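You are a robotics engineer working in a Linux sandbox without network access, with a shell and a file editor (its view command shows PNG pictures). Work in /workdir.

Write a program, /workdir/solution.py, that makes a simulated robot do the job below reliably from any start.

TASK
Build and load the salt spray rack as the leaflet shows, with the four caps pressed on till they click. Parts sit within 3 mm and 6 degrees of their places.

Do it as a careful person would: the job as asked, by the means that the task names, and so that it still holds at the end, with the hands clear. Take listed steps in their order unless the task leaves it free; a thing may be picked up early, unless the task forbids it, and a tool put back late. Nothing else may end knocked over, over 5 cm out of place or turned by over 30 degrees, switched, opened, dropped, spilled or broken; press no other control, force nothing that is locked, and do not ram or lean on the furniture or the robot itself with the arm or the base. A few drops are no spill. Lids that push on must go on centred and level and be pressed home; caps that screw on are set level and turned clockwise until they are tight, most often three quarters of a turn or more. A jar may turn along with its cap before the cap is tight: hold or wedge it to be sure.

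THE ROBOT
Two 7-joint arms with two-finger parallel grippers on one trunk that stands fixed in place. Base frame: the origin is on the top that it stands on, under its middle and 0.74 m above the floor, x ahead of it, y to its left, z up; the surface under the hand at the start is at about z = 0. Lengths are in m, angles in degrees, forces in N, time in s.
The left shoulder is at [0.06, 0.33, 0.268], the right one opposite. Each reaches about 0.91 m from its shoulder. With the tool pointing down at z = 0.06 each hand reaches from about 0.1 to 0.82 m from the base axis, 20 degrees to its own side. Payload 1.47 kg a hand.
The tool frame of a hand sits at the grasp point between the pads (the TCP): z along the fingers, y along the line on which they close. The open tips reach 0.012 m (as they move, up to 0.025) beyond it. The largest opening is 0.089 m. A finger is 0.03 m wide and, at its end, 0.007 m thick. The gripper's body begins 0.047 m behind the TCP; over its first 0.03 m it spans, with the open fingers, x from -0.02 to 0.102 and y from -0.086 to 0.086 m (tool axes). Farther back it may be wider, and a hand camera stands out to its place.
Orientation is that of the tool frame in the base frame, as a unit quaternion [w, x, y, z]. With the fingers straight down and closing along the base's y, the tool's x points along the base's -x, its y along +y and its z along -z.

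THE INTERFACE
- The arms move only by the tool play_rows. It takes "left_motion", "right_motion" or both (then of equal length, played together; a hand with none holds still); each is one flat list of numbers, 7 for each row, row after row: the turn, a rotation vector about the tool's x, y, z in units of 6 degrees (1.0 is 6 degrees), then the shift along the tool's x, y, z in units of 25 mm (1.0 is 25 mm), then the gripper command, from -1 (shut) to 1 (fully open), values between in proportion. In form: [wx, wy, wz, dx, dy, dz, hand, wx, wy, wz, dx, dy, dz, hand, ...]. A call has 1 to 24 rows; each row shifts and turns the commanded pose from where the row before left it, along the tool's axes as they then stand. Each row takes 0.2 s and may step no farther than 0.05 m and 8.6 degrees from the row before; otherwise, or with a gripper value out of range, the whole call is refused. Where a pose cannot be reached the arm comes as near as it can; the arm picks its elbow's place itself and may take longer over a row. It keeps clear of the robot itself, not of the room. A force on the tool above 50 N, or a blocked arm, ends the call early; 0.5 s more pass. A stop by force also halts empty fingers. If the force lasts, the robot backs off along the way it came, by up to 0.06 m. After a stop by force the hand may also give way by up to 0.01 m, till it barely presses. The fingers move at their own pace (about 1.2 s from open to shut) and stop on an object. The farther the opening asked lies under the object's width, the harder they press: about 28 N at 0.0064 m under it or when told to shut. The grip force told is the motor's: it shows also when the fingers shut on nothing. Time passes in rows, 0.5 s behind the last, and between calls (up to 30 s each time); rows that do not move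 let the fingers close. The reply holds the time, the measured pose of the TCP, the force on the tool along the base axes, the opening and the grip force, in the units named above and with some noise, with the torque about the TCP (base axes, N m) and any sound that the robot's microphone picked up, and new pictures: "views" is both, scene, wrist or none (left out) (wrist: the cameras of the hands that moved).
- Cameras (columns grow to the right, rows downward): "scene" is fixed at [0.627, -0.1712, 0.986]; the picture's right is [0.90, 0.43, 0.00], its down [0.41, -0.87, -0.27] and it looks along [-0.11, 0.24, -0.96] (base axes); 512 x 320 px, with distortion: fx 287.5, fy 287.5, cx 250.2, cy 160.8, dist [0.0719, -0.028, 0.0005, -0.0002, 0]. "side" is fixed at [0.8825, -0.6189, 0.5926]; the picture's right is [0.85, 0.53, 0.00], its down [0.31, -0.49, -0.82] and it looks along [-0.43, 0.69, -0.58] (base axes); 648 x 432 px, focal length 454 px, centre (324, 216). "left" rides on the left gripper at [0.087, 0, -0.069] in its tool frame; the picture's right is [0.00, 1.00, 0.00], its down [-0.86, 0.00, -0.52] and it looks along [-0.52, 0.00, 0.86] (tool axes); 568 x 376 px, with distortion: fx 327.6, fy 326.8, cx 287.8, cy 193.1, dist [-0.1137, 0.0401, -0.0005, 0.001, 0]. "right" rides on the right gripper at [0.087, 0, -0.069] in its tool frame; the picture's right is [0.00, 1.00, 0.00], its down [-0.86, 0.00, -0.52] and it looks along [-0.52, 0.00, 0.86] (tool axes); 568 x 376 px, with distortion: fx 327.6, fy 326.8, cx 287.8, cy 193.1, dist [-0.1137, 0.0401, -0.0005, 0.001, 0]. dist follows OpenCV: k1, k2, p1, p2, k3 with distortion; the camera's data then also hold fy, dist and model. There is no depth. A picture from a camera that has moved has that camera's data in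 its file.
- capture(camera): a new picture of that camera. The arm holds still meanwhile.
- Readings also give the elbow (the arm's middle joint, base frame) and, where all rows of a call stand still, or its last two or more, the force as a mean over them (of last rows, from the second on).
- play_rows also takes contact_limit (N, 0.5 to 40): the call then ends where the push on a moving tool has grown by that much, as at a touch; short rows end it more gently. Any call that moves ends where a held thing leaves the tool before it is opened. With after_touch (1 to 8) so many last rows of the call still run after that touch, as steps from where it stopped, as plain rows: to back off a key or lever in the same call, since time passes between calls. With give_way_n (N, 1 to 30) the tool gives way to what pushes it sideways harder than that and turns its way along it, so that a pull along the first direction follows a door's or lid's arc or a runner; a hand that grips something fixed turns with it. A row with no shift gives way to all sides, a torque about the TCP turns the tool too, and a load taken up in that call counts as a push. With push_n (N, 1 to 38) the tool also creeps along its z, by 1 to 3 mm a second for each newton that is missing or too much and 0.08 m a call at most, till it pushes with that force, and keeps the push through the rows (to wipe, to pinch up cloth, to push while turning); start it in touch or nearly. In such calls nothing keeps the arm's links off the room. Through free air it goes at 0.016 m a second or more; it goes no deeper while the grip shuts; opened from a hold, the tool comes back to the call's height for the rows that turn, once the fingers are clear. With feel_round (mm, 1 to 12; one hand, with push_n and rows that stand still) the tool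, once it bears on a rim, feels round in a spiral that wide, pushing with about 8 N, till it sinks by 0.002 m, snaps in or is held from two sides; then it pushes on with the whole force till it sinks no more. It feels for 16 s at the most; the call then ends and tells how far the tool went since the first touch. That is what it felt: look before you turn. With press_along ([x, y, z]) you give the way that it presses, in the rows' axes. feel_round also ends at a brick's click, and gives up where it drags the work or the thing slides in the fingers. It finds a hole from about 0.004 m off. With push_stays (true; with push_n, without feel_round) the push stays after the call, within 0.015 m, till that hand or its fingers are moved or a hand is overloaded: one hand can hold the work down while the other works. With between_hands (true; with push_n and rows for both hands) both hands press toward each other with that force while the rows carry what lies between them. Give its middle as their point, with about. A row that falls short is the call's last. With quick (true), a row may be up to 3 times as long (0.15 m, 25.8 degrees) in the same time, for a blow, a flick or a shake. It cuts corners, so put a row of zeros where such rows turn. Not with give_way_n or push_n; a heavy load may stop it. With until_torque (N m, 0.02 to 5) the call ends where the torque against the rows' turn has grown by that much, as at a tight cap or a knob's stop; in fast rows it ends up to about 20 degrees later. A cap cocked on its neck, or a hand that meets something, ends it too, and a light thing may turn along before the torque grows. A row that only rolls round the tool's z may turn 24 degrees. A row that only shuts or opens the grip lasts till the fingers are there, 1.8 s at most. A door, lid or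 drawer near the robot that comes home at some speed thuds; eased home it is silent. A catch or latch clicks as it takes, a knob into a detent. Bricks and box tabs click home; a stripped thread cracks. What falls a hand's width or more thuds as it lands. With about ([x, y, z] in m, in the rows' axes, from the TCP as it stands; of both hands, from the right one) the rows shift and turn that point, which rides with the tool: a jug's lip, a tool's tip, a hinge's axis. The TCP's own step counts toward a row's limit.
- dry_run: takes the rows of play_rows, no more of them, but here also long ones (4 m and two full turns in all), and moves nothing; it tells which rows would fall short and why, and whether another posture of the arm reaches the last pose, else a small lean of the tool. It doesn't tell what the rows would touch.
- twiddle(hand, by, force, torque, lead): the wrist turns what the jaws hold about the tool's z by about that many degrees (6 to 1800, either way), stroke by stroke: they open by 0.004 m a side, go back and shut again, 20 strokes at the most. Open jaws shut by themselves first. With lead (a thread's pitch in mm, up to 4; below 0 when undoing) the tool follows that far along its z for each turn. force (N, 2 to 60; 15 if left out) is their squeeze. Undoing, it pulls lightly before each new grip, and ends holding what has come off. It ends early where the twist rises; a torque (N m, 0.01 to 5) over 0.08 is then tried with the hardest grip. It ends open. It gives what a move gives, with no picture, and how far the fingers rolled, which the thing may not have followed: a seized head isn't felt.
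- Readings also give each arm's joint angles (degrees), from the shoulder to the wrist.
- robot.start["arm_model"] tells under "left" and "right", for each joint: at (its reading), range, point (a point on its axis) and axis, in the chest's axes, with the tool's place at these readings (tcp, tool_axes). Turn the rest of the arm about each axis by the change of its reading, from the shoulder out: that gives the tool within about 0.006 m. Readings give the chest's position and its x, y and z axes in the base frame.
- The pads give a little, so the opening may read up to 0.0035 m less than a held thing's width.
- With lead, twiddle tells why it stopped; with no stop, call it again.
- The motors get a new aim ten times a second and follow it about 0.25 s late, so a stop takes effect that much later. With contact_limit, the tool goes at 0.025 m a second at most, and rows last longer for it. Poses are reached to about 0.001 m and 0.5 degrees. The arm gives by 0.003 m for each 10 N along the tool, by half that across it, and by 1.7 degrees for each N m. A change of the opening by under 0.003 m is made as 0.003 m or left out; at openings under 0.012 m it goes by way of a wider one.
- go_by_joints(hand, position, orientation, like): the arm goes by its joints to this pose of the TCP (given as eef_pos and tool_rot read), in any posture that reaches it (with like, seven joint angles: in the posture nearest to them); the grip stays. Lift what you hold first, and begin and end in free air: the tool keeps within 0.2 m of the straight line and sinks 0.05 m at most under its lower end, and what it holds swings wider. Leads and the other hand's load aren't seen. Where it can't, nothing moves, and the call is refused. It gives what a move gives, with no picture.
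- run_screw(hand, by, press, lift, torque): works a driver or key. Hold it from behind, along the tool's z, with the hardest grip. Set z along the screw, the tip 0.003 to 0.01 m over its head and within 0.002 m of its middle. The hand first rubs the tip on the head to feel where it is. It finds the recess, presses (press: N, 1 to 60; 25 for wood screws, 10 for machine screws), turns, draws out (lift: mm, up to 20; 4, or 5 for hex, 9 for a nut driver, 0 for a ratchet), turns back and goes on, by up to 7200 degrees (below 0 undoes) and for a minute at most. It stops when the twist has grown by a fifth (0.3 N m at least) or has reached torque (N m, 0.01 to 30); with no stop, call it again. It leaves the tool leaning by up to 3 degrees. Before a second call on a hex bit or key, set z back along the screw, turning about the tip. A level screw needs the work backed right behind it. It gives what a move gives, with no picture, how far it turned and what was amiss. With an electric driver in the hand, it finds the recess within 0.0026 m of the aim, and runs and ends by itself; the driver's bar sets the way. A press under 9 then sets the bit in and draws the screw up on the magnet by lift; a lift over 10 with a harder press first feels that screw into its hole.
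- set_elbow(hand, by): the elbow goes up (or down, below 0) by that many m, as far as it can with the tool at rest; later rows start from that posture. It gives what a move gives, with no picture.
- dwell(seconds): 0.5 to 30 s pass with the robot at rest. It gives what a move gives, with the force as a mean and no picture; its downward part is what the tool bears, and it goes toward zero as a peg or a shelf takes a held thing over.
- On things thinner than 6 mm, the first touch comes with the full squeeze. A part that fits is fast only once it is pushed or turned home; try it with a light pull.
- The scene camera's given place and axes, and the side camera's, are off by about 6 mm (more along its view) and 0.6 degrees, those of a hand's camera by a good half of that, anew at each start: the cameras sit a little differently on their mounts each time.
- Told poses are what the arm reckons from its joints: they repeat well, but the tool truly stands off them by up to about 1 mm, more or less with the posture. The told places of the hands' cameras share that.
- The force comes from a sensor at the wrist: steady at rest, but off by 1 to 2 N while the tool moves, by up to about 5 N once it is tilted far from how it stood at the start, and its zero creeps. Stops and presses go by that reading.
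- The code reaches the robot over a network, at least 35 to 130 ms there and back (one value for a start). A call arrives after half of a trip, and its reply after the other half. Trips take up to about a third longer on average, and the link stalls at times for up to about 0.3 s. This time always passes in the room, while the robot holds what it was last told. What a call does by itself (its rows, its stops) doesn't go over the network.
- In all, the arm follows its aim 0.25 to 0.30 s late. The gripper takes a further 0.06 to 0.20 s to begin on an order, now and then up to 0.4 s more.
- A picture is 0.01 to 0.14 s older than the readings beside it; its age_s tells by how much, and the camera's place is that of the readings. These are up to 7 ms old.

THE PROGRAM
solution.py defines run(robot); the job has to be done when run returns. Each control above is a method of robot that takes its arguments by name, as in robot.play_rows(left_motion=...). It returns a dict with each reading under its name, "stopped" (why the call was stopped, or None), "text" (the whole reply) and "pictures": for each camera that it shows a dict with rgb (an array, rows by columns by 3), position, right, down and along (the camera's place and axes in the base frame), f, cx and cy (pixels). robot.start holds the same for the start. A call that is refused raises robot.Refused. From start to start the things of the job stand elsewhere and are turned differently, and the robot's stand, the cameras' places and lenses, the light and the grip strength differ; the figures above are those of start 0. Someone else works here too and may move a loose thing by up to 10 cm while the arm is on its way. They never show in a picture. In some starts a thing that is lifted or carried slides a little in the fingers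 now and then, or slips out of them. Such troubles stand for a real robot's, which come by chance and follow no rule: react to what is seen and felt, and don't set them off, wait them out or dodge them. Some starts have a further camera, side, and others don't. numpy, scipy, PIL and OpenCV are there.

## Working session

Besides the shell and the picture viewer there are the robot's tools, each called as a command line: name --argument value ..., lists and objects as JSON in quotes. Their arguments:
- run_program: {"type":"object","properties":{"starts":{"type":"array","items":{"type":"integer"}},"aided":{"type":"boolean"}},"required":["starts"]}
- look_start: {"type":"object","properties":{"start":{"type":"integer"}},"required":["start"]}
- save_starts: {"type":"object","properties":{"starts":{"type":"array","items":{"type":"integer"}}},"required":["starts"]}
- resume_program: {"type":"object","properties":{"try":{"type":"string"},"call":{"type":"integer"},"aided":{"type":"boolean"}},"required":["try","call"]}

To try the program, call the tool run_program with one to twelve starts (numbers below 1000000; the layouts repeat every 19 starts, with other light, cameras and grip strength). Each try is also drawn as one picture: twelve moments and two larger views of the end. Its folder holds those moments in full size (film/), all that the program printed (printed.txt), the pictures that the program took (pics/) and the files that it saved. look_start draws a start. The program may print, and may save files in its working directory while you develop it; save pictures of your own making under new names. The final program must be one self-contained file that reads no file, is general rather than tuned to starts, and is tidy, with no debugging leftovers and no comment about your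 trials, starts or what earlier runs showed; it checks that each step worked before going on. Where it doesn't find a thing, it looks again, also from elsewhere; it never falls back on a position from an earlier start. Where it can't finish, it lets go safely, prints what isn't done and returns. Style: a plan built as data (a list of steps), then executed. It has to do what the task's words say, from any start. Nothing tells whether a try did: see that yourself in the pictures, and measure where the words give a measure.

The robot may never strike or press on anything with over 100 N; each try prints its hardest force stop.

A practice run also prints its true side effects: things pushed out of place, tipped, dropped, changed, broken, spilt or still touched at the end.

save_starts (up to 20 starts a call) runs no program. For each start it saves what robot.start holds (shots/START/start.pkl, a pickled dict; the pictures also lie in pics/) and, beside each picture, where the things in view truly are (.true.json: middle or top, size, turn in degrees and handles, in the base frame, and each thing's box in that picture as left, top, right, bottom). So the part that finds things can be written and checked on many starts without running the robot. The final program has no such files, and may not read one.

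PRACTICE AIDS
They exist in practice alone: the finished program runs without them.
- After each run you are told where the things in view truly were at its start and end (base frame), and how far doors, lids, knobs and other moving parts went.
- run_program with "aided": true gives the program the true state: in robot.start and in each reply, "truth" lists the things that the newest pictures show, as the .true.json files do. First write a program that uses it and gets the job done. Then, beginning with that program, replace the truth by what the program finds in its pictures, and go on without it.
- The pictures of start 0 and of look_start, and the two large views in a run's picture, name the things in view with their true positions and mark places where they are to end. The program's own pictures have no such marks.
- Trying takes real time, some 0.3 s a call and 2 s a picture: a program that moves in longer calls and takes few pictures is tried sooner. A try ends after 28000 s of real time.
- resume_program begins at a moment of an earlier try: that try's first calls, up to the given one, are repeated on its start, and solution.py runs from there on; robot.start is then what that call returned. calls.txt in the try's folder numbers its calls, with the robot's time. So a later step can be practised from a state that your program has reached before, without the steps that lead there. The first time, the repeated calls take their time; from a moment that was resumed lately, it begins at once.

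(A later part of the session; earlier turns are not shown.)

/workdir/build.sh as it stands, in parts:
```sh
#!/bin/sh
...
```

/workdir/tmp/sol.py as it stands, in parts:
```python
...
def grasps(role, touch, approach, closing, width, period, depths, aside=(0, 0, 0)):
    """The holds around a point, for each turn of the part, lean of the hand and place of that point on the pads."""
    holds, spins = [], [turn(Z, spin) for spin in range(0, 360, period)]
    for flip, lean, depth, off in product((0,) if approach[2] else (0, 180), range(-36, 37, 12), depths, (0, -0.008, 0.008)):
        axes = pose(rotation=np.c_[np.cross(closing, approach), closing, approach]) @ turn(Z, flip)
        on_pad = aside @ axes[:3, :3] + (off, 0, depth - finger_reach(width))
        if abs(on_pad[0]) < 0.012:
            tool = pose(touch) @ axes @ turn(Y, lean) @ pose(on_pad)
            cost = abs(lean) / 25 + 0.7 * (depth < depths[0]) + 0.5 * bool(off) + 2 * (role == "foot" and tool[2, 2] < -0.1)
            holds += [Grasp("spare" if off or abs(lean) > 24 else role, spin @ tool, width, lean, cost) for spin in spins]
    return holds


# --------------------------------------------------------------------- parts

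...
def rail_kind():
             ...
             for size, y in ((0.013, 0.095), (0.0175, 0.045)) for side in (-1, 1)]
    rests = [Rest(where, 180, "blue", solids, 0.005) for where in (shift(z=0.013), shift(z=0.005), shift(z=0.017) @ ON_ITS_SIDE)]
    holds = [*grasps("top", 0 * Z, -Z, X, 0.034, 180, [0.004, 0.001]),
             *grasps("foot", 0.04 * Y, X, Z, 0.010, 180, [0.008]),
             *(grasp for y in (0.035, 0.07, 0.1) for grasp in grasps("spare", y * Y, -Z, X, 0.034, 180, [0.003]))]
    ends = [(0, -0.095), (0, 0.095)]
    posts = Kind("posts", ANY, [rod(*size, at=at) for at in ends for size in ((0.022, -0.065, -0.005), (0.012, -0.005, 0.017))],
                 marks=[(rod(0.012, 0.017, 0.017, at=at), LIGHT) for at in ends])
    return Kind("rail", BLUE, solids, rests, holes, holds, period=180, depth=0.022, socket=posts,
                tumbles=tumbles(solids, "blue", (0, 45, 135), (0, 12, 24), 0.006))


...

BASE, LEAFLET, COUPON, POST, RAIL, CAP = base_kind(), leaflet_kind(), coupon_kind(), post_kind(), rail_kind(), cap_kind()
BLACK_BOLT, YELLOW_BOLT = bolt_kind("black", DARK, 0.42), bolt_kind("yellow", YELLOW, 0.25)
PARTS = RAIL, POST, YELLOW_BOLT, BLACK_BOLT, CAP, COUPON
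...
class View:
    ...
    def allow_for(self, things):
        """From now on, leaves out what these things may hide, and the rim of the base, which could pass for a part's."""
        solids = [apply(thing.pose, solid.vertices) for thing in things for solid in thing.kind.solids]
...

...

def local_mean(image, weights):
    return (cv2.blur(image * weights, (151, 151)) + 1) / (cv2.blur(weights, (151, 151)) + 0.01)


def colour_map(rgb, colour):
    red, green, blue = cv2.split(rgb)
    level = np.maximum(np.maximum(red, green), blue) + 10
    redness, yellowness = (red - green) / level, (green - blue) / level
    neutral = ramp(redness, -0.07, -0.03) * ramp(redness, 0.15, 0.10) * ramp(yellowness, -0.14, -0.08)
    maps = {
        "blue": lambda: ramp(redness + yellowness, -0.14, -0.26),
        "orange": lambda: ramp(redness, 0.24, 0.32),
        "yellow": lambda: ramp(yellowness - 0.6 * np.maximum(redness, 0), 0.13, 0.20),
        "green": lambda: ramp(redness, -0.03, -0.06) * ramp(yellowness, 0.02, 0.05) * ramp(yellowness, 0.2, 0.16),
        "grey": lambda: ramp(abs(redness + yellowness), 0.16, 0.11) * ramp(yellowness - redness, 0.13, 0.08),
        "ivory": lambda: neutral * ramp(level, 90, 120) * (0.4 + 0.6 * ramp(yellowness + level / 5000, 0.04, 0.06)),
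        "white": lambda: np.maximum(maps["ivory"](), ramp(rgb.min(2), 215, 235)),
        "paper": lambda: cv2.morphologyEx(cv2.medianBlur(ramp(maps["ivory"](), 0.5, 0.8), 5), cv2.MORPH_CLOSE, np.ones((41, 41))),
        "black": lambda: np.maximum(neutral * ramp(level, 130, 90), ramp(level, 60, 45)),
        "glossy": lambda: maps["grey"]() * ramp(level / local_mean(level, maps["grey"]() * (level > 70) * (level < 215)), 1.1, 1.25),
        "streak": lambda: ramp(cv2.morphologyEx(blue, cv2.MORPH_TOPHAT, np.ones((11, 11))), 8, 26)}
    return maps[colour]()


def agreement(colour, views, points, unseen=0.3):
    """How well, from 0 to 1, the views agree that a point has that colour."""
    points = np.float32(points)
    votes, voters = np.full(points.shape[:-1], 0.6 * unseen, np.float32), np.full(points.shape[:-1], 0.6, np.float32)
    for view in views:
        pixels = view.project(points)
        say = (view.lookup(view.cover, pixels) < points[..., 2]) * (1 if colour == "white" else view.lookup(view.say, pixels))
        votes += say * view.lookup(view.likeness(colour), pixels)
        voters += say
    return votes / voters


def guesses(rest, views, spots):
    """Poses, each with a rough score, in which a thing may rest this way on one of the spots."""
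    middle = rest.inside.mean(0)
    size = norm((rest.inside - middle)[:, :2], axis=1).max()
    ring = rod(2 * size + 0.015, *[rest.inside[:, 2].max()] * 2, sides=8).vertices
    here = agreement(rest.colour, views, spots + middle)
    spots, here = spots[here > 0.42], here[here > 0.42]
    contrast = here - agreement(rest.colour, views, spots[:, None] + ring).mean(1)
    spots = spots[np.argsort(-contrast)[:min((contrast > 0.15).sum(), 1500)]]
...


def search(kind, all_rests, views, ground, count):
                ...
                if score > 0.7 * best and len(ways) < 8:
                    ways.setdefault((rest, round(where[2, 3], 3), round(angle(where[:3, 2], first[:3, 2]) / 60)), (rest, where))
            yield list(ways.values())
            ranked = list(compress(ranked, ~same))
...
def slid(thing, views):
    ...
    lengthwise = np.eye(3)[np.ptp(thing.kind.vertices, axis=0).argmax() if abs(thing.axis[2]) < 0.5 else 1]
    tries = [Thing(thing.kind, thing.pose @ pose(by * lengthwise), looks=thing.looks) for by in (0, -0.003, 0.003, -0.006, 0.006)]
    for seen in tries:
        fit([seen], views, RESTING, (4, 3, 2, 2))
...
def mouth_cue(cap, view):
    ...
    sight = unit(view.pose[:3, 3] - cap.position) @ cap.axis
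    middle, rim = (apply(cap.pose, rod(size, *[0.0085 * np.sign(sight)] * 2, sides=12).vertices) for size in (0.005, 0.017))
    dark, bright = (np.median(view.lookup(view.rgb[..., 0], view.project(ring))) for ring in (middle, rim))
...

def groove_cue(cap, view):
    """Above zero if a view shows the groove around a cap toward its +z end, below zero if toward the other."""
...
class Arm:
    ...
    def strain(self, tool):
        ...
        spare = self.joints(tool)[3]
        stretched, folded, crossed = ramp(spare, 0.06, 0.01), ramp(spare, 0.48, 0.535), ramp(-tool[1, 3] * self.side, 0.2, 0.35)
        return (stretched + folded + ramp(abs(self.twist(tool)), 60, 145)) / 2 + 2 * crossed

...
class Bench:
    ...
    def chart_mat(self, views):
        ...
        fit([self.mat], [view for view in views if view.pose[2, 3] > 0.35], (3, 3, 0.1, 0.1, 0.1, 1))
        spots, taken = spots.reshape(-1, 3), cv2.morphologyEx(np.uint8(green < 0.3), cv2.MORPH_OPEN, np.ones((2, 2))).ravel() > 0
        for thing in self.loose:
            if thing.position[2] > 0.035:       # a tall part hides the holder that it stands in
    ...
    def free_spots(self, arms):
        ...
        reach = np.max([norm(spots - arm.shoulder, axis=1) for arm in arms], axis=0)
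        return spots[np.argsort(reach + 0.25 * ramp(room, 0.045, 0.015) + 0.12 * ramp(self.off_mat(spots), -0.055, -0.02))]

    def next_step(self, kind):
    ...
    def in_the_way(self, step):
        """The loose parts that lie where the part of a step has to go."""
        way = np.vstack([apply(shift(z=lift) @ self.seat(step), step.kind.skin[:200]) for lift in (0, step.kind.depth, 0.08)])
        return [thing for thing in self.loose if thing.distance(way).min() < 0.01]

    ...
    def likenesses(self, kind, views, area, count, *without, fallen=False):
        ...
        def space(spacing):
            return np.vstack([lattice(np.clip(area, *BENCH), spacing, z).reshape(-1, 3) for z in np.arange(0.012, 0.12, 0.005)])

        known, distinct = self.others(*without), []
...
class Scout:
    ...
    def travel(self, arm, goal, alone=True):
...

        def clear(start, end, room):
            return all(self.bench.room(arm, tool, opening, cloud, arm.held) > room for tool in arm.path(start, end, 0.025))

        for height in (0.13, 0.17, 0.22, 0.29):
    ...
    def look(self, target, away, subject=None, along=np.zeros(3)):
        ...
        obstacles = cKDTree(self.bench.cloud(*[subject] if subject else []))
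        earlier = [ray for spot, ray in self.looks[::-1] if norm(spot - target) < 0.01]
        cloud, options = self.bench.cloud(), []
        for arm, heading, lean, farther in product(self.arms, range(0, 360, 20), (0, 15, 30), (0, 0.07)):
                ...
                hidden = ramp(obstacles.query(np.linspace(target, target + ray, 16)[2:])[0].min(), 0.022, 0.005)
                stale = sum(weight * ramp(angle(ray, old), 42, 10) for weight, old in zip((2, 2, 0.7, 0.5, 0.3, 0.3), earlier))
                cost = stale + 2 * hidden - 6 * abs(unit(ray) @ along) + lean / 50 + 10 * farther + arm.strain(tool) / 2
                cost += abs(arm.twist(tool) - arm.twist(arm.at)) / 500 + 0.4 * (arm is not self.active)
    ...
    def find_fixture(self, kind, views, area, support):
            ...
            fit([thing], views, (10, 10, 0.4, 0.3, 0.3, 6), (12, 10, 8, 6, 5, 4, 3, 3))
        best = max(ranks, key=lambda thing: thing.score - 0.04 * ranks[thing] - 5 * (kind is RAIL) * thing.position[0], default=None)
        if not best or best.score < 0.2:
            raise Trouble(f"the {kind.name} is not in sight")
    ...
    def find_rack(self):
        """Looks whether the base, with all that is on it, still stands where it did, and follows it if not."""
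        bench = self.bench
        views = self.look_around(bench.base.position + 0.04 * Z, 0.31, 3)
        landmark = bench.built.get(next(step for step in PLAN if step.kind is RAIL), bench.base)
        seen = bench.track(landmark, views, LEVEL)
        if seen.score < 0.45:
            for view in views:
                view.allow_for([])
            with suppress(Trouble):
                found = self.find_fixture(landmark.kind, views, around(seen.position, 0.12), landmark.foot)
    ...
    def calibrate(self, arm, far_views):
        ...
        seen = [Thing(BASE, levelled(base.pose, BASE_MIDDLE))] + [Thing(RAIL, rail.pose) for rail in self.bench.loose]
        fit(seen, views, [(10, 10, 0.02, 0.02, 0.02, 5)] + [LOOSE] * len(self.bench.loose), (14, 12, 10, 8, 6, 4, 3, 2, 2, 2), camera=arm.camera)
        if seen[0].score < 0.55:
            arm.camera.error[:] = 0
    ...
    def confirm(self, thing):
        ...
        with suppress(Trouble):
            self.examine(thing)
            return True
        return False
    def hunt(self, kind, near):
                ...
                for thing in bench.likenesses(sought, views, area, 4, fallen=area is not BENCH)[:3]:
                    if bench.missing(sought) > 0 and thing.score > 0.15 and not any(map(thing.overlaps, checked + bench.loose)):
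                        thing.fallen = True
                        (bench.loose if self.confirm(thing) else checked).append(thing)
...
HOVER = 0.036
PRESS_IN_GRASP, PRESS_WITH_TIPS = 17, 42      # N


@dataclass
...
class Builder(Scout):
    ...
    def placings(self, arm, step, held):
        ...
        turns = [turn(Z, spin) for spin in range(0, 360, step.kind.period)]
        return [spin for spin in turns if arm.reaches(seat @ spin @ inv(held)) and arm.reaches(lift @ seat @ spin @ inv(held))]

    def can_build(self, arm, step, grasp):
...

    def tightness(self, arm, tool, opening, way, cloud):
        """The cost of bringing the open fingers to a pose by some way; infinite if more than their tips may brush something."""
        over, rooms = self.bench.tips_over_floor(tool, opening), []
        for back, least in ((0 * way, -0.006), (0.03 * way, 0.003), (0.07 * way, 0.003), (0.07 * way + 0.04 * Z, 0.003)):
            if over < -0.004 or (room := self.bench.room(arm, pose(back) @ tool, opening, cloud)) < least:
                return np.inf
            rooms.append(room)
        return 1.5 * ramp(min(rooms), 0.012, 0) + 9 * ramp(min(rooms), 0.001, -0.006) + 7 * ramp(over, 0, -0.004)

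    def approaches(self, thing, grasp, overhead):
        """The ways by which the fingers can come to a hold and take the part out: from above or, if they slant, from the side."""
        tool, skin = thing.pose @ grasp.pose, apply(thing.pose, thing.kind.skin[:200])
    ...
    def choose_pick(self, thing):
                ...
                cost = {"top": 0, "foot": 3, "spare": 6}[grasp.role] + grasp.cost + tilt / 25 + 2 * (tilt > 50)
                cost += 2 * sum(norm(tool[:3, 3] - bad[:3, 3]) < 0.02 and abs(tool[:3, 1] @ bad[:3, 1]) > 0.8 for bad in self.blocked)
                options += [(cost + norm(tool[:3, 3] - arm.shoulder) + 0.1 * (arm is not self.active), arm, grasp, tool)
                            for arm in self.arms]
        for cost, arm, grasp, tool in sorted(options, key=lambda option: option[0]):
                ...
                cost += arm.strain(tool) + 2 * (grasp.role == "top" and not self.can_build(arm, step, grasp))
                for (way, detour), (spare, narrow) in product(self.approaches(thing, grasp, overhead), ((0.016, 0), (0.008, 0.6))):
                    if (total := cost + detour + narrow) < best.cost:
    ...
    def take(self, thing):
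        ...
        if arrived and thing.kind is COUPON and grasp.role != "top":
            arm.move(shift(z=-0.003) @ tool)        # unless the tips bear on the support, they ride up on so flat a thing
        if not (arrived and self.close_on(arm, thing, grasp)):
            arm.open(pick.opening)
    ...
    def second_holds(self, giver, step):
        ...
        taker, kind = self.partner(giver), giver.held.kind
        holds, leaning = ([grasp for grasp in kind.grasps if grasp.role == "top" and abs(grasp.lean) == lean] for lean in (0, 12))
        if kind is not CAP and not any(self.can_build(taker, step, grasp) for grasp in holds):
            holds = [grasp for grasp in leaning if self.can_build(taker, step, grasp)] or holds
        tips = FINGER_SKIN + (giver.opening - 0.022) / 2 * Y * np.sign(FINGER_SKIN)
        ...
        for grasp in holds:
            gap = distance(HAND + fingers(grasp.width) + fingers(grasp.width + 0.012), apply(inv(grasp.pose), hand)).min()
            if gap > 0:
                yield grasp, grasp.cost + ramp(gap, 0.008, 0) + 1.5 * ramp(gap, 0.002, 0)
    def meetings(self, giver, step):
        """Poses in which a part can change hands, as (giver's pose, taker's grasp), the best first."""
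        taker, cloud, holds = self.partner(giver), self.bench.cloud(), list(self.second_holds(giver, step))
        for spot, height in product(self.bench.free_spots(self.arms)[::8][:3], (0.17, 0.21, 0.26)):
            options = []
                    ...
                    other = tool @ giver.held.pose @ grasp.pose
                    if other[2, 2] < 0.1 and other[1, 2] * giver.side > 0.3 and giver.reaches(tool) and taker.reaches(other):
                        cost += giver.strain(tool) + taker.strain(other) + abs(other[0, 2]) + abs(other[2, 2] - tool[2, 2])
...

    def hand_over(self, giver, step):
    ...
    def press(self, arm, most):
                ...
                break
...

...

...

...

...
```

```bash
cd /workdir && rm -rf tmp/src_026 && cp -r src tmp/src_026 && python - <<'E'
import sys; sys.path.insert(0,'tmp')
from ed import *
# ---- parts
between('B','    holds, spins = [], [turn(Z, spin)','    return holds','''    holds, spins = [], [turn(Z, spin) for spin in range(0, 360, period)]
    flips = (0,) if approach[2] else (0, 180)
    for flip, lean, depth, off in product(flips, range(-36, 37, 12), depths, (0, -0.008, 0.008)):
        axes = pose(rotation=np.c_[np.cross(closing, approach), closing, approach]) @ turn(Z, flip)
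        on_pad = aside @ axes[:3, :3] + (off, 0, depth - finger_reach(width))
        if abs(on_pad[0]) < 0.012:
            tool = pose(touch) @ axes @ turn(Y, lean) @ pose(on_pad)
            over_the_top = role == "foot" and tool[2, 2] < -0.1
            cost = abs(lean) / 25 + 0.7 * (depth < depths[0]) + 0.5 * bool(off) + 2 * over_the_top
            use = "spare" if off or abs(lean) > 24 else role
            holds += [Grasp(use, spin @ tool, width, lean, cost) for spin in spins]
''')
sub('B','''    rests = [Rest(where, 180, "blue", solids, 0.005) for where in (shift(z=0.013), shift(z=0.005), shift(z=0.017) @ ON_ITS_SIDE)]
''','''    rests = [Rest(where, 180, "blue", solids, 0.005)
             for where in (shift(z=0.013), shift(z=0.005), shift(z=0.017) @ ON_ITS_SIDE)]
''')
between('B','    ends = [(0, -0.095), (0, 0.095)]','    return Kind("rail"','''    ends, sizes = [(0, -0.095), (0, 0.095)], [(0.022, -0.065, -0.005), (0.012, -0.005, 0.017)]
    posts = Kind("posts", ANY, [rod(*size, at=at) for at in ends for size in sizes],
                 marks=[(rod(0.012, 0.017, 0.017, at=at), LIGHT) for at in ends])
''')
sub('B','''BASE, LEAFLET, COUPON, POST, RAIL, CAP = base_kind(), leaflet_kind(), coupon_kind(), post_kind(), rail_kind(), cap_kind()
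''','''BASE, LEAFLET = base_kind(), leaflet_kind()
COUPON, POST, RAIL, CAP = coupon_kind(), post_kind(), rail_kind(), cap_kind()
''')
# ---- vision
sub('C','"""From now on, leaves out what these things may hide, and the rim of the base, which could pass for a part\'s."""','"""From now on, leaves out what these things may hide, and the base\'s rim, which could pass for a part\'s."""')
between('C','def local_mean(','def guesses(','''def colour_map(rgb, colour):
    red, green, blue = cv2.split(rgb)
    level = np.maximum(np.maximum(red, green), blue) + 10
    redness, yellowness = (red - green) / level, (green - blue) / level
    neutral = ramp(redness, -0.07, -0.03) * ramp(redness, 0.15, 0.10) * ramp(yellowness, -0.14, -0.08)

    def ivory():
        return neutral * ramp(level, 90, 120) * (0.4 + 0.6 * ramp(yellowness + level / 5000, 0.04, 0.06))

    def grey():
        return ramp(abs(redness + yellowness), 0.16, 0.11) * ramp(yellowness - redness, 0.13, 0.08)

    def glossy():
        plain = grey() * (level > 70) * (level < 215)
        usual = (cv2.blur(level * plain, (151, 151)) + 1) / (cv2.blur(plain, (151, 151)) + 0.01)
        return grey() * ramp(level / usual, 1.1, 1.25)

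    def paper():
        return cv2.morphologyEx(cv2.medianBlur(ramp(ivory(), 0.5, 0.8), 5), cv2.MORPH_CLOSE, np.ones((41, 41)))

    return {
        "blue": lambda: ramp(redness + yellowness, -0.14, -0.26),
        "orange": lambda: ramp(redness, 0.24, 0.32),
        "yellow": lambda: ramp(yellowness - 0.6 * np.maximum(redness, 0), 0.13, 0.20),
        "green": lambda: ramp(redness, -0.03, -0.06) * ramp(yellowness, 0.02, 0.05) * ramp(yellowness, 0.2, 0.16),
        "white": lambda: np.maximum(ivory(), ramp(rgb.min(2), 215, 235)),
        "black": lambda: np.maximum(neutral * ramp(level, 130, 90), ramp(level, 60, 45)),
        "streak": lambda: ramp(cv2.morphologyEx(blue, cv2.MORPH_TOPHAT, np.ones((11, 11))), 8, 26),
        "grey": grey, "glossy": glossy, "paper": paper}[colour]()


def agreement(colour, views, points, unseen=0.3):
    """How well, from 0 to 1, the views agree that a point has that colour."""
    points = np.float32(points)
    voters = np.full(points.shape[:-1], 0.6, np.float32)
    votes = voters * unseen
    for view in views:
        pixels = view.project(points)
        say = view.lookup(view.cover, pixels) < points[..., 2]
        if colour != "white":
            say = say * view.lookup(view.say, pixels)
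        votes += say * view.lookup(view.likeness(colour), pixels)
        voters += say
    return votes / voters


''')
sub('C','''                    ways.setdefault((rest, round(where[2, 3], 3), round(angle(where[:3, 2], first[:3, 2]) / 60)), (rest, where))
''','''                    way = rest, round(where[2, 3], 3), round(angle(where[:3, 2], first[:3, 2]) / 60)
                    ways.setdefault(way, (rest, where))
''')
sub('C','''    tries = [Thing(thing.kind, thing.pose @ pose(by * lengthwise), looks=thing.looks) for by in (0, -0.003, 0.003, -0.006, 0.006)]
''','''    tries = [replace(thing, pose=thing.pose @ pose(by * lengthwise)) for by in (0, -0.003, 0.003, -0.006, 0.006)]
''')
between('C','    middle, rim = (apply(cap.pose, rod(size','def groove_cue','''    end = 0.0085 * np.sign(sight)
    middle, rim = (apply(cap.pose, rod(size, end, end, sides=12).vertices) for size in (0.005, 0.017))
    dark, bright = (np.median(view.lookup(view.rgb[..., 0], view.project(ring))) for ring in (middle, rim))
    weight = ramp(abs(sight), 0.35, 0.9) * view.sees(middle).all()
    return weight * np.sign(sight) * np.clip(dark / bright - 0.85, -0.15, 0.15)


''')
# ---- arm
sub('D','''        stretched, folded, crossed = ramp(spare, 0.06, 0.01), ramp(spare, 0.48, 0.535), ramp(-tool[1, 3] * self.side, 0.2, 0.35)
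''','''        stretched, folded = ramp(spare, 0.06, 0.01), ramp(spare, 0.48, 0.535)
        crossed = ramp(-tool[1, 3] * self.side, 0.2, 0.35)
''')
# ---- bench
sub('E','''        spots, taken = spots.reshape(-1, 3), cv2.morphologyEx(np.uint8(green < 0.3), cv2.MORPH_OPEN, np.ones((2, 2))).ravel() > 0
''','''        spots = spots.reshape(-1, 3)
        taken = cv2.morphologyEx(np.uint8(green < 0.3), cv2.MORPH_OPEN, np.ones((2, 2))).ravel() > 0
''')
sub('E','''        return spots[np.argsort(reach + 0.25 * ramp(room, 0.045, 0.015) + 0.12 * ramp(self.off_mat(spots), -0.055, -0.02))]
''','''        cramped, at_the_edge = ramp(room, 0.045, 0.015), ramp(self.off_mat(spots), -0.055, -0.02)
        return spots[np.argsort(reach + 0.25 * cramped + 0.12 * at_the_edge)]
''')
sub('E','''        way = np.vstack([apply(shift(z=lift) @ self.seat(step), step.kind.skin[:200]) for lift in (0, step.kind.depth, 0.08)])
''','''        seated = apply(self.seat(step), step.kind.skin[:200])
        way = np.vstack([seated + lift * Z for lift in (0, step.kind.depth, 0.08)])
''')
sub('E','''            return np.vstack([lattice(np.clip(area, *BENCH), spacing, z).reshape(-1, 3) for z in np.arange(0.012, 0.12, 0.005)])
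''','''            level = lattice(np.clip(area, *BENCH), spacing, 0).reshape(-1, 3)
            return np.vstack([level + height * Z for height in np.arange(0.012, 0.12, 0.005)])
''')
# ---- scout
sub('F','''        def clear(start, end, room):
            return all(self.bench.room(arm, tool, opening, cloud, arm.held) > room for tool in arm.path(start, end, 0.025))
''','''        def clear(a, b, room):
            return all(self.bench.room(arm, tool, opening, cloud, arm.held) > room for tool in arm.path(a, b, 0.025))
''')
sub('F','''                stale = sum(weight * ramp(angle(ray, old), 42, 10) for weight, old in zip((2, 2, 0.7, 0.5, 0.3, 0.3), earlier))
''','''                stale = sum(weight * ramp(angle(ray, old), 42, 10) for weight, old in earlier)
''')
sub('F','''        earlier = [ray for spot, ray in self.looks[::-1] if norm(spot - target) < 0.01]
''','''        rays = [ray for spot, ray in self.looks[::-1] if norm(spot - target) < 0.01]
        earlier = list(zip((2, 2, 0.7, 0.5, 0.3, 0.3), rays))
''')
sub('F','''        best = max(ranks, key=lambda thing: thing.score - 0.04 * ranks[thing] - 5 * (kind is RAIL) * thing.position[0], default=None)
''','''        best = max(ranks, default=None,
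                   key=lambda thing: thing.score - 0.04 * ranks[thing] - 5 * (kind is RAIL) * thing.position[0])
''')
sub('F','''        fit(seen, views, [(10, 10, 0.02, 0.02, 0.02, 5)] + [LOOSE] * len(self.bench.loose), (14, 12, 10, 8, 6, 4, 3, 2, 2, 2), camera=arm.camera)
''','''        slacks = [(10, 10, 0.02, 0.02, 0.02, 5)] + [LOOSE] * len(self.bench.loose)
        fit(seen, views, slacks, (14, 12, 10, 8, 6, 4, 3, 2, 2, 2), camera=arm.camera)
''')
sub('F','''                    if bench.missing(sought) > 0 and thing.score > 0.15 and not any(map(thing.overlaps, checked + bench.loose)):
''','''                    new = not any(map(thing.overlaps, checked + bench.loose))
                    if new and thing.score > 0.15 and bench.missing(sought) > 0:
''')
# ---- builder
sub('G','''        return [spin for spin in turns if arm.reaches(seat @ spin @ inv(held)) and arm.reaches(lift @ seat @ spin @ inv(held))]
''','''        return [spin for spin in turns if all(arm.reaches(place @ spin @ inv(held)) for place in (seat, lift @ seat))]
''')
between('G','    def tightness(','        return 1.5 * ramp(min(rooms)','''    def tightness(self, arm, tool, opening, way, cloud):
        """The cost of bringing the open fingers to a pose; infinite if more than their tips may brush something."""
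        over, rooms = self.bench.tips_over_floor(tool, opening), []
        for back in (0 * way, 0.03 * way, 0.07 * way, 0.07 * way + 0.04 * Z):
            rooms.append(self.bench.room(arm, pose(back) @ tool, opening, cloud))
            if over < -0.004 or rooms[-1] < (0.003 if back.any() else -0.006):
                return np.inf
''')
sub('G','"""The ways by which the fingers can come to a hold and take the part out: from above or, if they slant, from the side."""','"""The ways to a hold by which the part also comes out: from above or, with slanting fingers, from the side."""')
sub('G','''                cost += 2 * sum(norm(tool[:3, 3] - bad[:3, 3]) < 0.02 and abs(tool[:3, 1] @ bad[:3, 1]) > 0.8 for bad in self.blocked)
''','''                cost += 2 * sum(norm(tool[:3, 3] - bad[:3, 3]) < 0.02 and abs(tool[:3, 1] @ bad[:3, 1]) > 0.8
                                for bad in self.blocked)
''')
sub('G','product(self.approaches(thing, grasp, overhead), ((0.016, 0), (0.008, 0.6))):','product(self.approaches(thing, grasp, overhead), OPENINGS):')
sub('G','''PRESS_IN_GRASP, PRESS_WITH_TIPS = 17, 42      # N
''','''PRESS_IN_GRASP, PRESS_WITH_TIPS = 17, 42      # N
OPENINGS = (0.016, 0), (0.008, 0.6)           # how much wider than a part the fingers come to it, each with its cost
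''')
sub('G','''            arm.move(shift(z=-0.003) @ tool)        # unless the tips bear on the support, they ride up on so flat a thing
''','''            arm.move(shift(z=-0.003) @ tool)        # tips that don't bear on the support ride up on so flat a thing
''')
between('G','        holds, leaning = ([grasp for grasp','        if kind is not CAP and','''        holds, leaning = ([grasp for grasp in kind.grasps if grasp.role == "top" and abs(grasp.lean) == lean]
                          for lean in (0, 12))
''')
sub('G','''            gap = distance(HAND + fingers(grasp.width) + fingers(grasp.width + 0.012), apply(inv(grasp.pose), hand)).min()
''','''            solids = HAND + fingers(grasp.width) + fingers(grasp.width + 0.012)
            gap = distance(solids, apply(inv(grasp.pose), hand)).min()
''')
between('G','                    if other[2, 2] < 0.1 and other[1, 2]','    def hand_over','''                    facing = other[2, 2] < 0.1 and other[1, 2] * giver.side > 0.3
                    if facing and giver.reaches(tool) and taker.reaches(other):
                        askew = abs(other[0, 2]) + abs(other[2, 2] - tool[2, 2])
                        options.append((cost + askew + giver.strain(tool) + taker.strain(other), tool, other, grasp))
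            for _, tool, other, grasp in sorted(options, key=lambda option: option[0])[:12]:
                if min(room(giver, tool, 0.03, cloud, giver.held), room(taker, other, 0.04, cloud)) > 0.02:
                    yield tool, grasp

''')
sub('G','''        taker, cloud, holds = self.partner(giver), self.bench.cloud(), list(self.second_holds(giver, step))
''','''        taker, holds = self.partner(giver), list(self.second_holds(giver, step))
        cloud, room = self.bench.cloud(), self.bench.room
''')
sub('G','''            if missing < 1.5 or not arm.move(pose(arm.at[:3, 3] + nudge, spot[:3, :3] @ now[:3, :3].T @ arm.at[:3, :3])):
''','''            upright = spot[:3, :3] @ now[:3, :3].T @ arm.at[:3, :3]
            if missing < 1.5 or not arm.move(pose(arm.at[:3, 3] + nudge, upright)):
''')
sub('G','''            return arm.strain(tool) + 3 * ramp(self.bench.room(arm, tool, arm.grasp.width + 0.011, cloud), 0.012, -0.004) - 0.3 * facing
''','''            room = self.bench.room(arm, tool, arm.grasp.width + 0.011, cloud)
            return arm.strain(tool) + 3 * ramp(room, 0.012, -0.004) - 0.3 * facing
''')
sub('G','''        arm.move(shift(z=level - arm.load.position[2] - 0.006) @ arm.at, 0.0025, contact_limit=3 if kind is COUPON else 6)
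''','''        beyond = shift(z=level - arm.load.position[2] - 0.006) @ arm.at
        arm.move(beyond, 0.0025, contact_limit=3 if kind is COUPON else 6)
''')
between('G','    def press_home(','        arm.open(0)\n','''    def over_cap(self, step):
        """Brings a hand over a cap on its post. Gives the arm and its pose for shut fingers to touch the cap."""
        cloud, top = self.bench.cloud(), self.bench.seat(step)[:3, 3] + (0.0085 + finger_reach(0)) * Z
        tools = [pose(top) @ turn(Z, yaw) @ POINTING_DOWN for yaw in range(0, 360, 15)]
        options = [(arm.strain(tool) + norm(arm.at - tool) / 4 + (arm is not self.active), arm, tool)
                   for arm, tool in product(self.arms, tools) if arm.reaches(tool)]
        for _, arm, tool in sorted(options, key=lambda option: option[0]):
            if self.bench.room(arm, shift(z=0.016) @ tool, 0, cloud) > 0.01 and self.travel(arm, shift(z=0.036) @ tool):
                return arm, tool
        raise Trouble("there is no way to press the cap")

    def press_home(self, step):
        """Presses a cap that sits on its post with the tips of the shut fingers, twice if it doesn't click at once."""
        arm, tool = self.over_cap(step)
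''')
sub('G','                arm.hone(above)\n','                arm.hone(shift(z=0.016) @ tool)\n')
sub('G','''        return seen, max(abs(off[2]) * (0.6 if kind is COUPON else 1), norm(off[:2]) * 0.6, angle(seen.axis, Z) * 0.0005)
''','''        high = abs(off[2]) * (0.6 if kind is COUPON else 1)
        return seen, max(high, norm(off[:2]) * 0.6, angle(seen.axis, Z) * 0.0005)
''')
between('G','''        for step in list(self.bench.built):
            covered''','    def attempt','''        railed = [step.place[0] for step in self.bench.built if step.kind is RAIL]
        for step in list(self.bench.built):
            if step.kind is not POST or step.place[0] not in railed:
                self.verify(step, views)

''')
between('G','''        if step in self.bench.built:
            return self.press_home''','        self.examine(thing)\n        arm = self.take','''        bench = self.bench
        if step in bench.built:
            return self.press_home(step)
        parts = bench.in_the_way(step) or [thing for thing in bench.loose if thing.kind is step.kind]
        if not parts:
            return self.verify(step, [])
        thing = min(parts, key=lambda part: self.choose_pick(part).cost - part.score / 2 - 8 * bench.by_the_rack(part))
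''')
E
./build.sh x; awk 'length>120 {print FILENAME":"FNR": "$0}' src/*.py; wc tmp/sol.py; python - <<'E'
import ast,re
src=open('/workdir/tmp/sol.py').read(); t=ast.parse(src)
names=set()
for n in ast.walk(t):
    if isinstance(n,(ast.FunctionDef,ast.ClassDef)): names.add(n.name)
    if isinstance(n,ast.Name) and isinstance(n.ctx,ast.Store): names.add(n.id)
    if isinstance(n,ast.alias): names.add(n.asname or n.name)
    if isinstance(n,ast.Attribute) and isinstance(n.ctx,ast.Store): names.add(n.attr)
print('once:',[n for n in names if len(re.findall(r'\b'+re.escape(n)+r'\b',src))<2])
E
cd tmp; OMP_NUM_THREADS=1 python replay.py 021_start155 026_start204; OMP_NUM_THREADS=1 python t37.py | grep cost | cut -c1-110
```

```text
 1784 10607 88560 tmp/sol.py
once: ['run', '__post_init__']
021_start155 [-0.4  0.1 22. ] [-1.8 -2.8  3.1][-0.05, -0.49, -0.07] [ 3.4  3.4 -1.1][-0.13, -0.28, -0.24]
   15 rai0.94 rai0.88 pos0.81 pos0.78 pos0.73 pos0.72 yel0.74 yel0.36 bla0.83 bla0.66 cap0.94 cap0.92 cap0.87 cap0.82 cou0.89 31s
026_start204 [-0.4 -0.3 22. ] [1.5 1.8 4.5][-0.06, -0.46, 0.01] [ 0.8 -4.1  3.4][0.02, -0.04, -0.37]
   15 rai0.90 rai0.86 pos0.86 pos0.81 pos0.75 pos0.71 yel0.74 yel0.68 bla0.75 bla0.74 cap0.96 cap0.93 cap0.91 cap0.79 cou0.89 28s
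     post [ 351. -120.   82.] t0 cost 0.9 right top 0 w22 open38 tilt0 [ 0. -0.  1.] 0.5s
     post [ 415. -123.   41.] t121 cost 9.0 right spare -24 w22 open38 tilt17 [-0.   0.3  1. ] 5.5s
     post [ 486. -139.   21.] t90 cost 7.8 right spare 0 w12 open28 tilt0 [-0. -0.  1.] 2.2s
     coupon [398.  93.  22.] t92 cost 8.0 left spare 12 w70 open86 tilt7 [0. 0. 1.] 0.7s
     coupon [421. 268.  21.] t73 cost 8.4 left foot 24 w50 open66 tilt7 [0. 0. 1.] 0.4s
     black bolt [321. 169.  15.] t94 cost 9.2 left spare 0 w16 open32 tilt4 [0. 0. 1.] 6.0s
     rail [461.  66.  39.] t0 cost 9.0 right spare -12 w34 open50 tilt12 [0. 0. 1.] 2.7s
```

```bash
cd /workdir && ls runs/026_start198/b_06* && ./build.sh dev "RESUME='/workdir/runs/026_start198/b_0643.pkl'; CALL=643
_aim0 = Builder.aim; _errs = {}
def _aim1(self, arm, step):
    r = _aim0(self, arm, step); a = _errs.setdefault(step, len(_errs)) * 1.9 + 0.4
    self.bench.carry_rack(shift(0.0017 * np.cos(a), 0.0017 * np.sin(a)))
    if len(_errs) == 4: arm.heard['pop'] = 1
    return r
Builder.aim = _aim1"
```

```text
runs/026_start198/b_0626.pkl
runs/026_start198/b_0643.pkl
runs/026_start198/b_0695.pkl
```

resume_program --try "026_start198" --call 643 --aided true

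```text
start 198: the program ran to its end; ended at 2973 s after 1242 calls; force stops 0; side effects: none; picture: runs/027_start198/film.png
truly, at the start (base frame, m): steel coupon middle [0.395, 0.25, 0.045], turned 90.0 degrees; rack post middle [0.405, -0.23, 0.058], turned 90.0 degrees; rack post middle [0.405, -0.295, 0.058], turned 90.0 degrees; rack post middle [0.475, -0.23, 0.058], turned 90.0 degrees; rack post middle [0.475, -0.295, 0.058], turned 90.0 degrees; hanging rail middle [0.553, -0.05, 0.023], turned 90.0 degrees; yellow zinc specimen bolt middle [0.475, 0.13, 0.04], turned 90.0 degrees; black oxide specimen bolt middle [0.329, 0.315, 0.03], turned 47.0 degrees; hanging rail middle [0.615, -0.05, 0.023], turned 90.0 degrees; yellow zinc specimen bolt middle [0.376, 0.137, 0.04], turned -105.0 degrees; black oxide specimen bolt middle [0.469, 0.339, 0.01], turned 146.0 degrees; post cap middle [0.617, -0.377, 0.019], turned 68.0 degrees; post cap middle [0.309, -0.296, 0.009], turned 126.0 degrees; post cap middle [0.573, -0.353, 0.019], turned -59.0 degrees; post cap middle [0.516, -0.341, 0.019], turned 92.0 degrees; salt spray rack leaflet middle [0.239, 0.004, 0.133], turned 92.0 degrees
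truly, at the end (base frame, m): steel coupon middle [0.44, -0.05, 0.069], turned -90.0 degrees; rack post middle [0.485, 0.045, 0.068], turned -69.0 degrees; rack post middle [0.485, -0.145, 0.068], turned 113.0 degrees; rack post middle [0.395, -0.145, 0.068], turned 93.0 degrees; rack post middle [0.395, 0.045, 0.068], turned -125.0 degrees; hanging rail middle [0.395, -0.05, 0.099], turned 90.0 degrees; yellow zinc specimen bolt middle [0.485, -0.095, 0.084], turned 90.0 degrees; black oxide specimen bolt middle [0.331, 0.199, 0.01], turned -167.0 degrees; hanging rail middle [0.485, -0.05, 0.099], turned 90.0 degrees; yellow zinc specimen bolt middle [0.395, -0.004, 0.084], turned -150.0 degrees; black oxide specimen bolt middle [0.396, -0.095, 0.084], turned 29.0 degrees; post cap middle [0.485, 0.045, 0.113], turned 75.0 degrees; post cap middle [0.395, -0.145, 0.113], turned 110.0 degrees; post cap middle [0.485, -0.145, 0.113], turned -34.0 degrees; post cap middle [0.395, 0.045, 0.113], turned -95.0 degrees; blue t-shirt middle [0.288, -0.522, 0.044], its own corners (two of the hem, then the upper outer ends) [[0.28, -0.428, 0.003], [0.306, -0.532, 0.002], [0.159, -0.441, 0.012], [0.347, -0.453, 0.001]], the middle of its top edge [0.256, -0.632, 0.005], 12% lying open
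Not done (the fingers did not get hold of the black bolt): black bolt into the far rail
calls 1885 pics 303 t 2972.9 real 1776 ['664:the black bolt left the fingers', '719:the black bolt left the fingers', '742:the black bolt is not where it was', '751:the black bolt is not where it was', '770:the black bolt is not where it was', '780:the black bolt is not where it was', '832:the black bolt is not where it was', '842:the black bolt is not where it was', '869:the black bolt is not where it was', '880:the black bolt is not where it was', '891:the black bolt is not where it was', '916:the black bolt is not where it was']
```

```bash
cd /workdir && grep -v "set_elbow\|> aim\|< aim\|> verify\|> examine\|hone\|sight\|find_rack\|carry_rack\|track" runs/027_start198/log.txt | awk '$1>=700 && $1<=1010' | cut -c1-215 | head -70
```

```text
 704   < examine  black bolt[327.9 314.7  30.3] t0 s0.82
 704   > take black bolt[327.9 314.7  30.3] t0 s0.82
 704    choose_pick 0.3 left top/0 c0.0 w24 open40 way[-0. -0.  1.]
 714      . l [326.5 314.3  72.3] F [-0.7, 0.9, -0.4] w 0.0403  
 716    close_on True left top/0 w24.1 F27.6 off[-0.3 -0.5  0.1] tw37
 717   < take left 
 717   > insert left black bolt into the near rail
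 719      . l [345.4 203.6 203. ] F [-0.6, 0.7, -0.9] w 0.0 thud stopped in row 6 (left hand): the held thing left 
 719   !! insert the black bolt left the fingers
 719  > mend the black bolt left the fingers
 720   > hunt black bolt [345.1 204.  160.3]
 730    likenesses [v723, v726, v730] [black bolt[324.1 225.6  10.1] t114 s0.43, black bolt[343.   61.7  93. ] t25 s0.21] TRUTH [324. 228.  10.] t85
 742    !! examine the black bolt is not where it was
 751    !! examine the black bolt is not where it was
 761    likenesses [v754, v757, v761] [black bolt[324.  225.9  10.2] t114 s0.64, black bolt[557.6 370.4 119.2] t124 s0.28, black bolt[519.9 120.4  45. ] t139 s0.20] TRUTH [324. 228.  10.] t85
 770    !! examine the black bolt is not where it was
 780    !! examine the black bolt is not where it was
 818    likenesses [v786, v789, v792, v796, v799] [black bolt[815.9 549.3  10.2] t85 s0.63, black bolt[549.6 193.2  40.7] t180 s0.21] TRUTH [324. 228.  10.] t85
 832    !! examine the black bolt is not where it was
 842    !! examine the black bolt is not where it was
 858    likenesses [v848, v851, v855, v858] [black bolt[394.9   3.2  44.5] t85 s0.33, black bolt[504.4  15.7  77.4] t147 s0.23, black bolt[ 512.4 -151.3   81.3] t178 s0.15] TRUTH [324. 228.  10.] t85
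 869    !! examine the black bolt is not where it was
 880    !! examine the black bolt is not where it was
 891    !! examine the black bolt is not where it was
 905    likenesses [v894, v897, v900, v905] [black bolt[ 676.5 -199.    95.5] t69 s0.26, black bolt[ 693.8 -146.6   59.2] t73 s0.19, black bolt[ 654.7 -228.2  112.4] t85 s0.15] TRUTH [324. 228.  10.] t85
 916    !! examine the black bolt is not where it was
 925    !! examine the black bolt is not where it was
 942    likenesses [v931, v934, v938, v942] [black bolt[336.4 216.7  20.6] t52 s0.32, black bolt[318.8 239.    9.7] t143 s0.29, black bolt[697.6 363.7  90.2] t80 s0.20] TRUTH [324. 228.  10.] t85
 953    !! examine the black bolt is not where it was
 953   !! hunt a black bolt is nowhere to be seen
 953  > mend a black bolt is nowhere to be seen
 953  > attempt black bolt into the near rail
 962   < examine  black bolt[468.7 337.6  10.7] t86 s0.74
 962   > take black bolt[468.7 337.6  10.7] t86 s0.74
 962    choose_pick 5.5 left foot/0 c0.7 w16 open32 way[-0.2  0.2  1. ]
 972      . l [458.1 335.   31.5] F [0.0, 0.6, -0.4] w 0.0316  
 974    close_on True left foot/0 w15.7 F28.2 off[-0.3  0.3  0.1] tw-45
 975   < take left 
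 975   > hand_over left black bolt into the near rail
 989      . r [ 552.9 -267.7  198.5] F [-0.3, 0.6, 0.5] w 0.036  
 991    close_on True right top/0 w24.4 F27.6 off[ 0.1 -0.5 -0.2] tw35
 996   < hand_over right 
 996   > insert right black bolt into the near rail
 999    > feel_in right black bolt into the near rail P[0. 0. 0.] [0, 0]
1000       . r [396.6 -93.5 179.2] F [0.0, 0.5, -0.7] w 0.0244  
1004     > lower right black bolt into the near rail
1005        . r [395.4 -93.8 129.4] F [-0.2, 0.3, 0.6] w 0.0241  stopped in row 23 (right hand): the force on the t
1005     < lower True 
1005    < feel_in True 
1005   < insert True 
1008  > attempt yellow bolt into the near rail
```

```bash
cd /workdir && grep "choose_pick\|!!\|close_on\|< examine\|< lower\|> attempt\|snap\|pop" runs/027_start198/log.txt | awk '$1>1010' | grep -v "is not where it was" | cut -c1-150 | uniq | head -90
```

```text
1016   < examine  yellow bolt[375.6 137.   41.4] t1 s0.61
1016    choose_pick 0.4 left top/0 c0.0 w24 open40 way[0. 0. 1.]
1027    close_on True left top/0 w24.1 F27.7 off[ 0.2 -0.6  0. ] tw45
1039     < lower True 
1042  > attempt yellow bolt into the far rail
1052   < examine  yellow bolt[474.2 129.6  40. ] t0 s0.50
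1052    choose_pick 0.5 left top/0 c0.0 w24 open40 way[0. 0. 1.]
1064    close_on True left top/0 w24.1 F27.5 off[ 0.1 -0.  -0.4] tw35
1076     < lower True 
1079  > attempt black bolt into the far rail
1301    !! hunt a black bolt is nowhere to be seen
1301  > attempt black bolt into the far rail
1351     < examine  black bolt[545.7 170.4  53.8] t130 s0.64
1351  > attempt black bolt into the far rail
1594   !! hunt a black bolt is nowhere to be seen
1594  > attempt black bolt into the far rail
1857     < examine  black bolt[323.  226.1   8.5] t59 s0.55
1857  > attempt black bolt into the far rail
1869   < examine  black bolt[323.9 227.1  11.7] t72 s0.61
1869    choose_pick 8.5 left spare/12 c1.2 w60 open76 way[-0.1  0.3  1. ]
1880    close_on False left spare/12 w0.0 F21.7 off[-1.4 -1.8  3.4] tw-31
1882   !! take the fingers did not get hold of the black bolt
```

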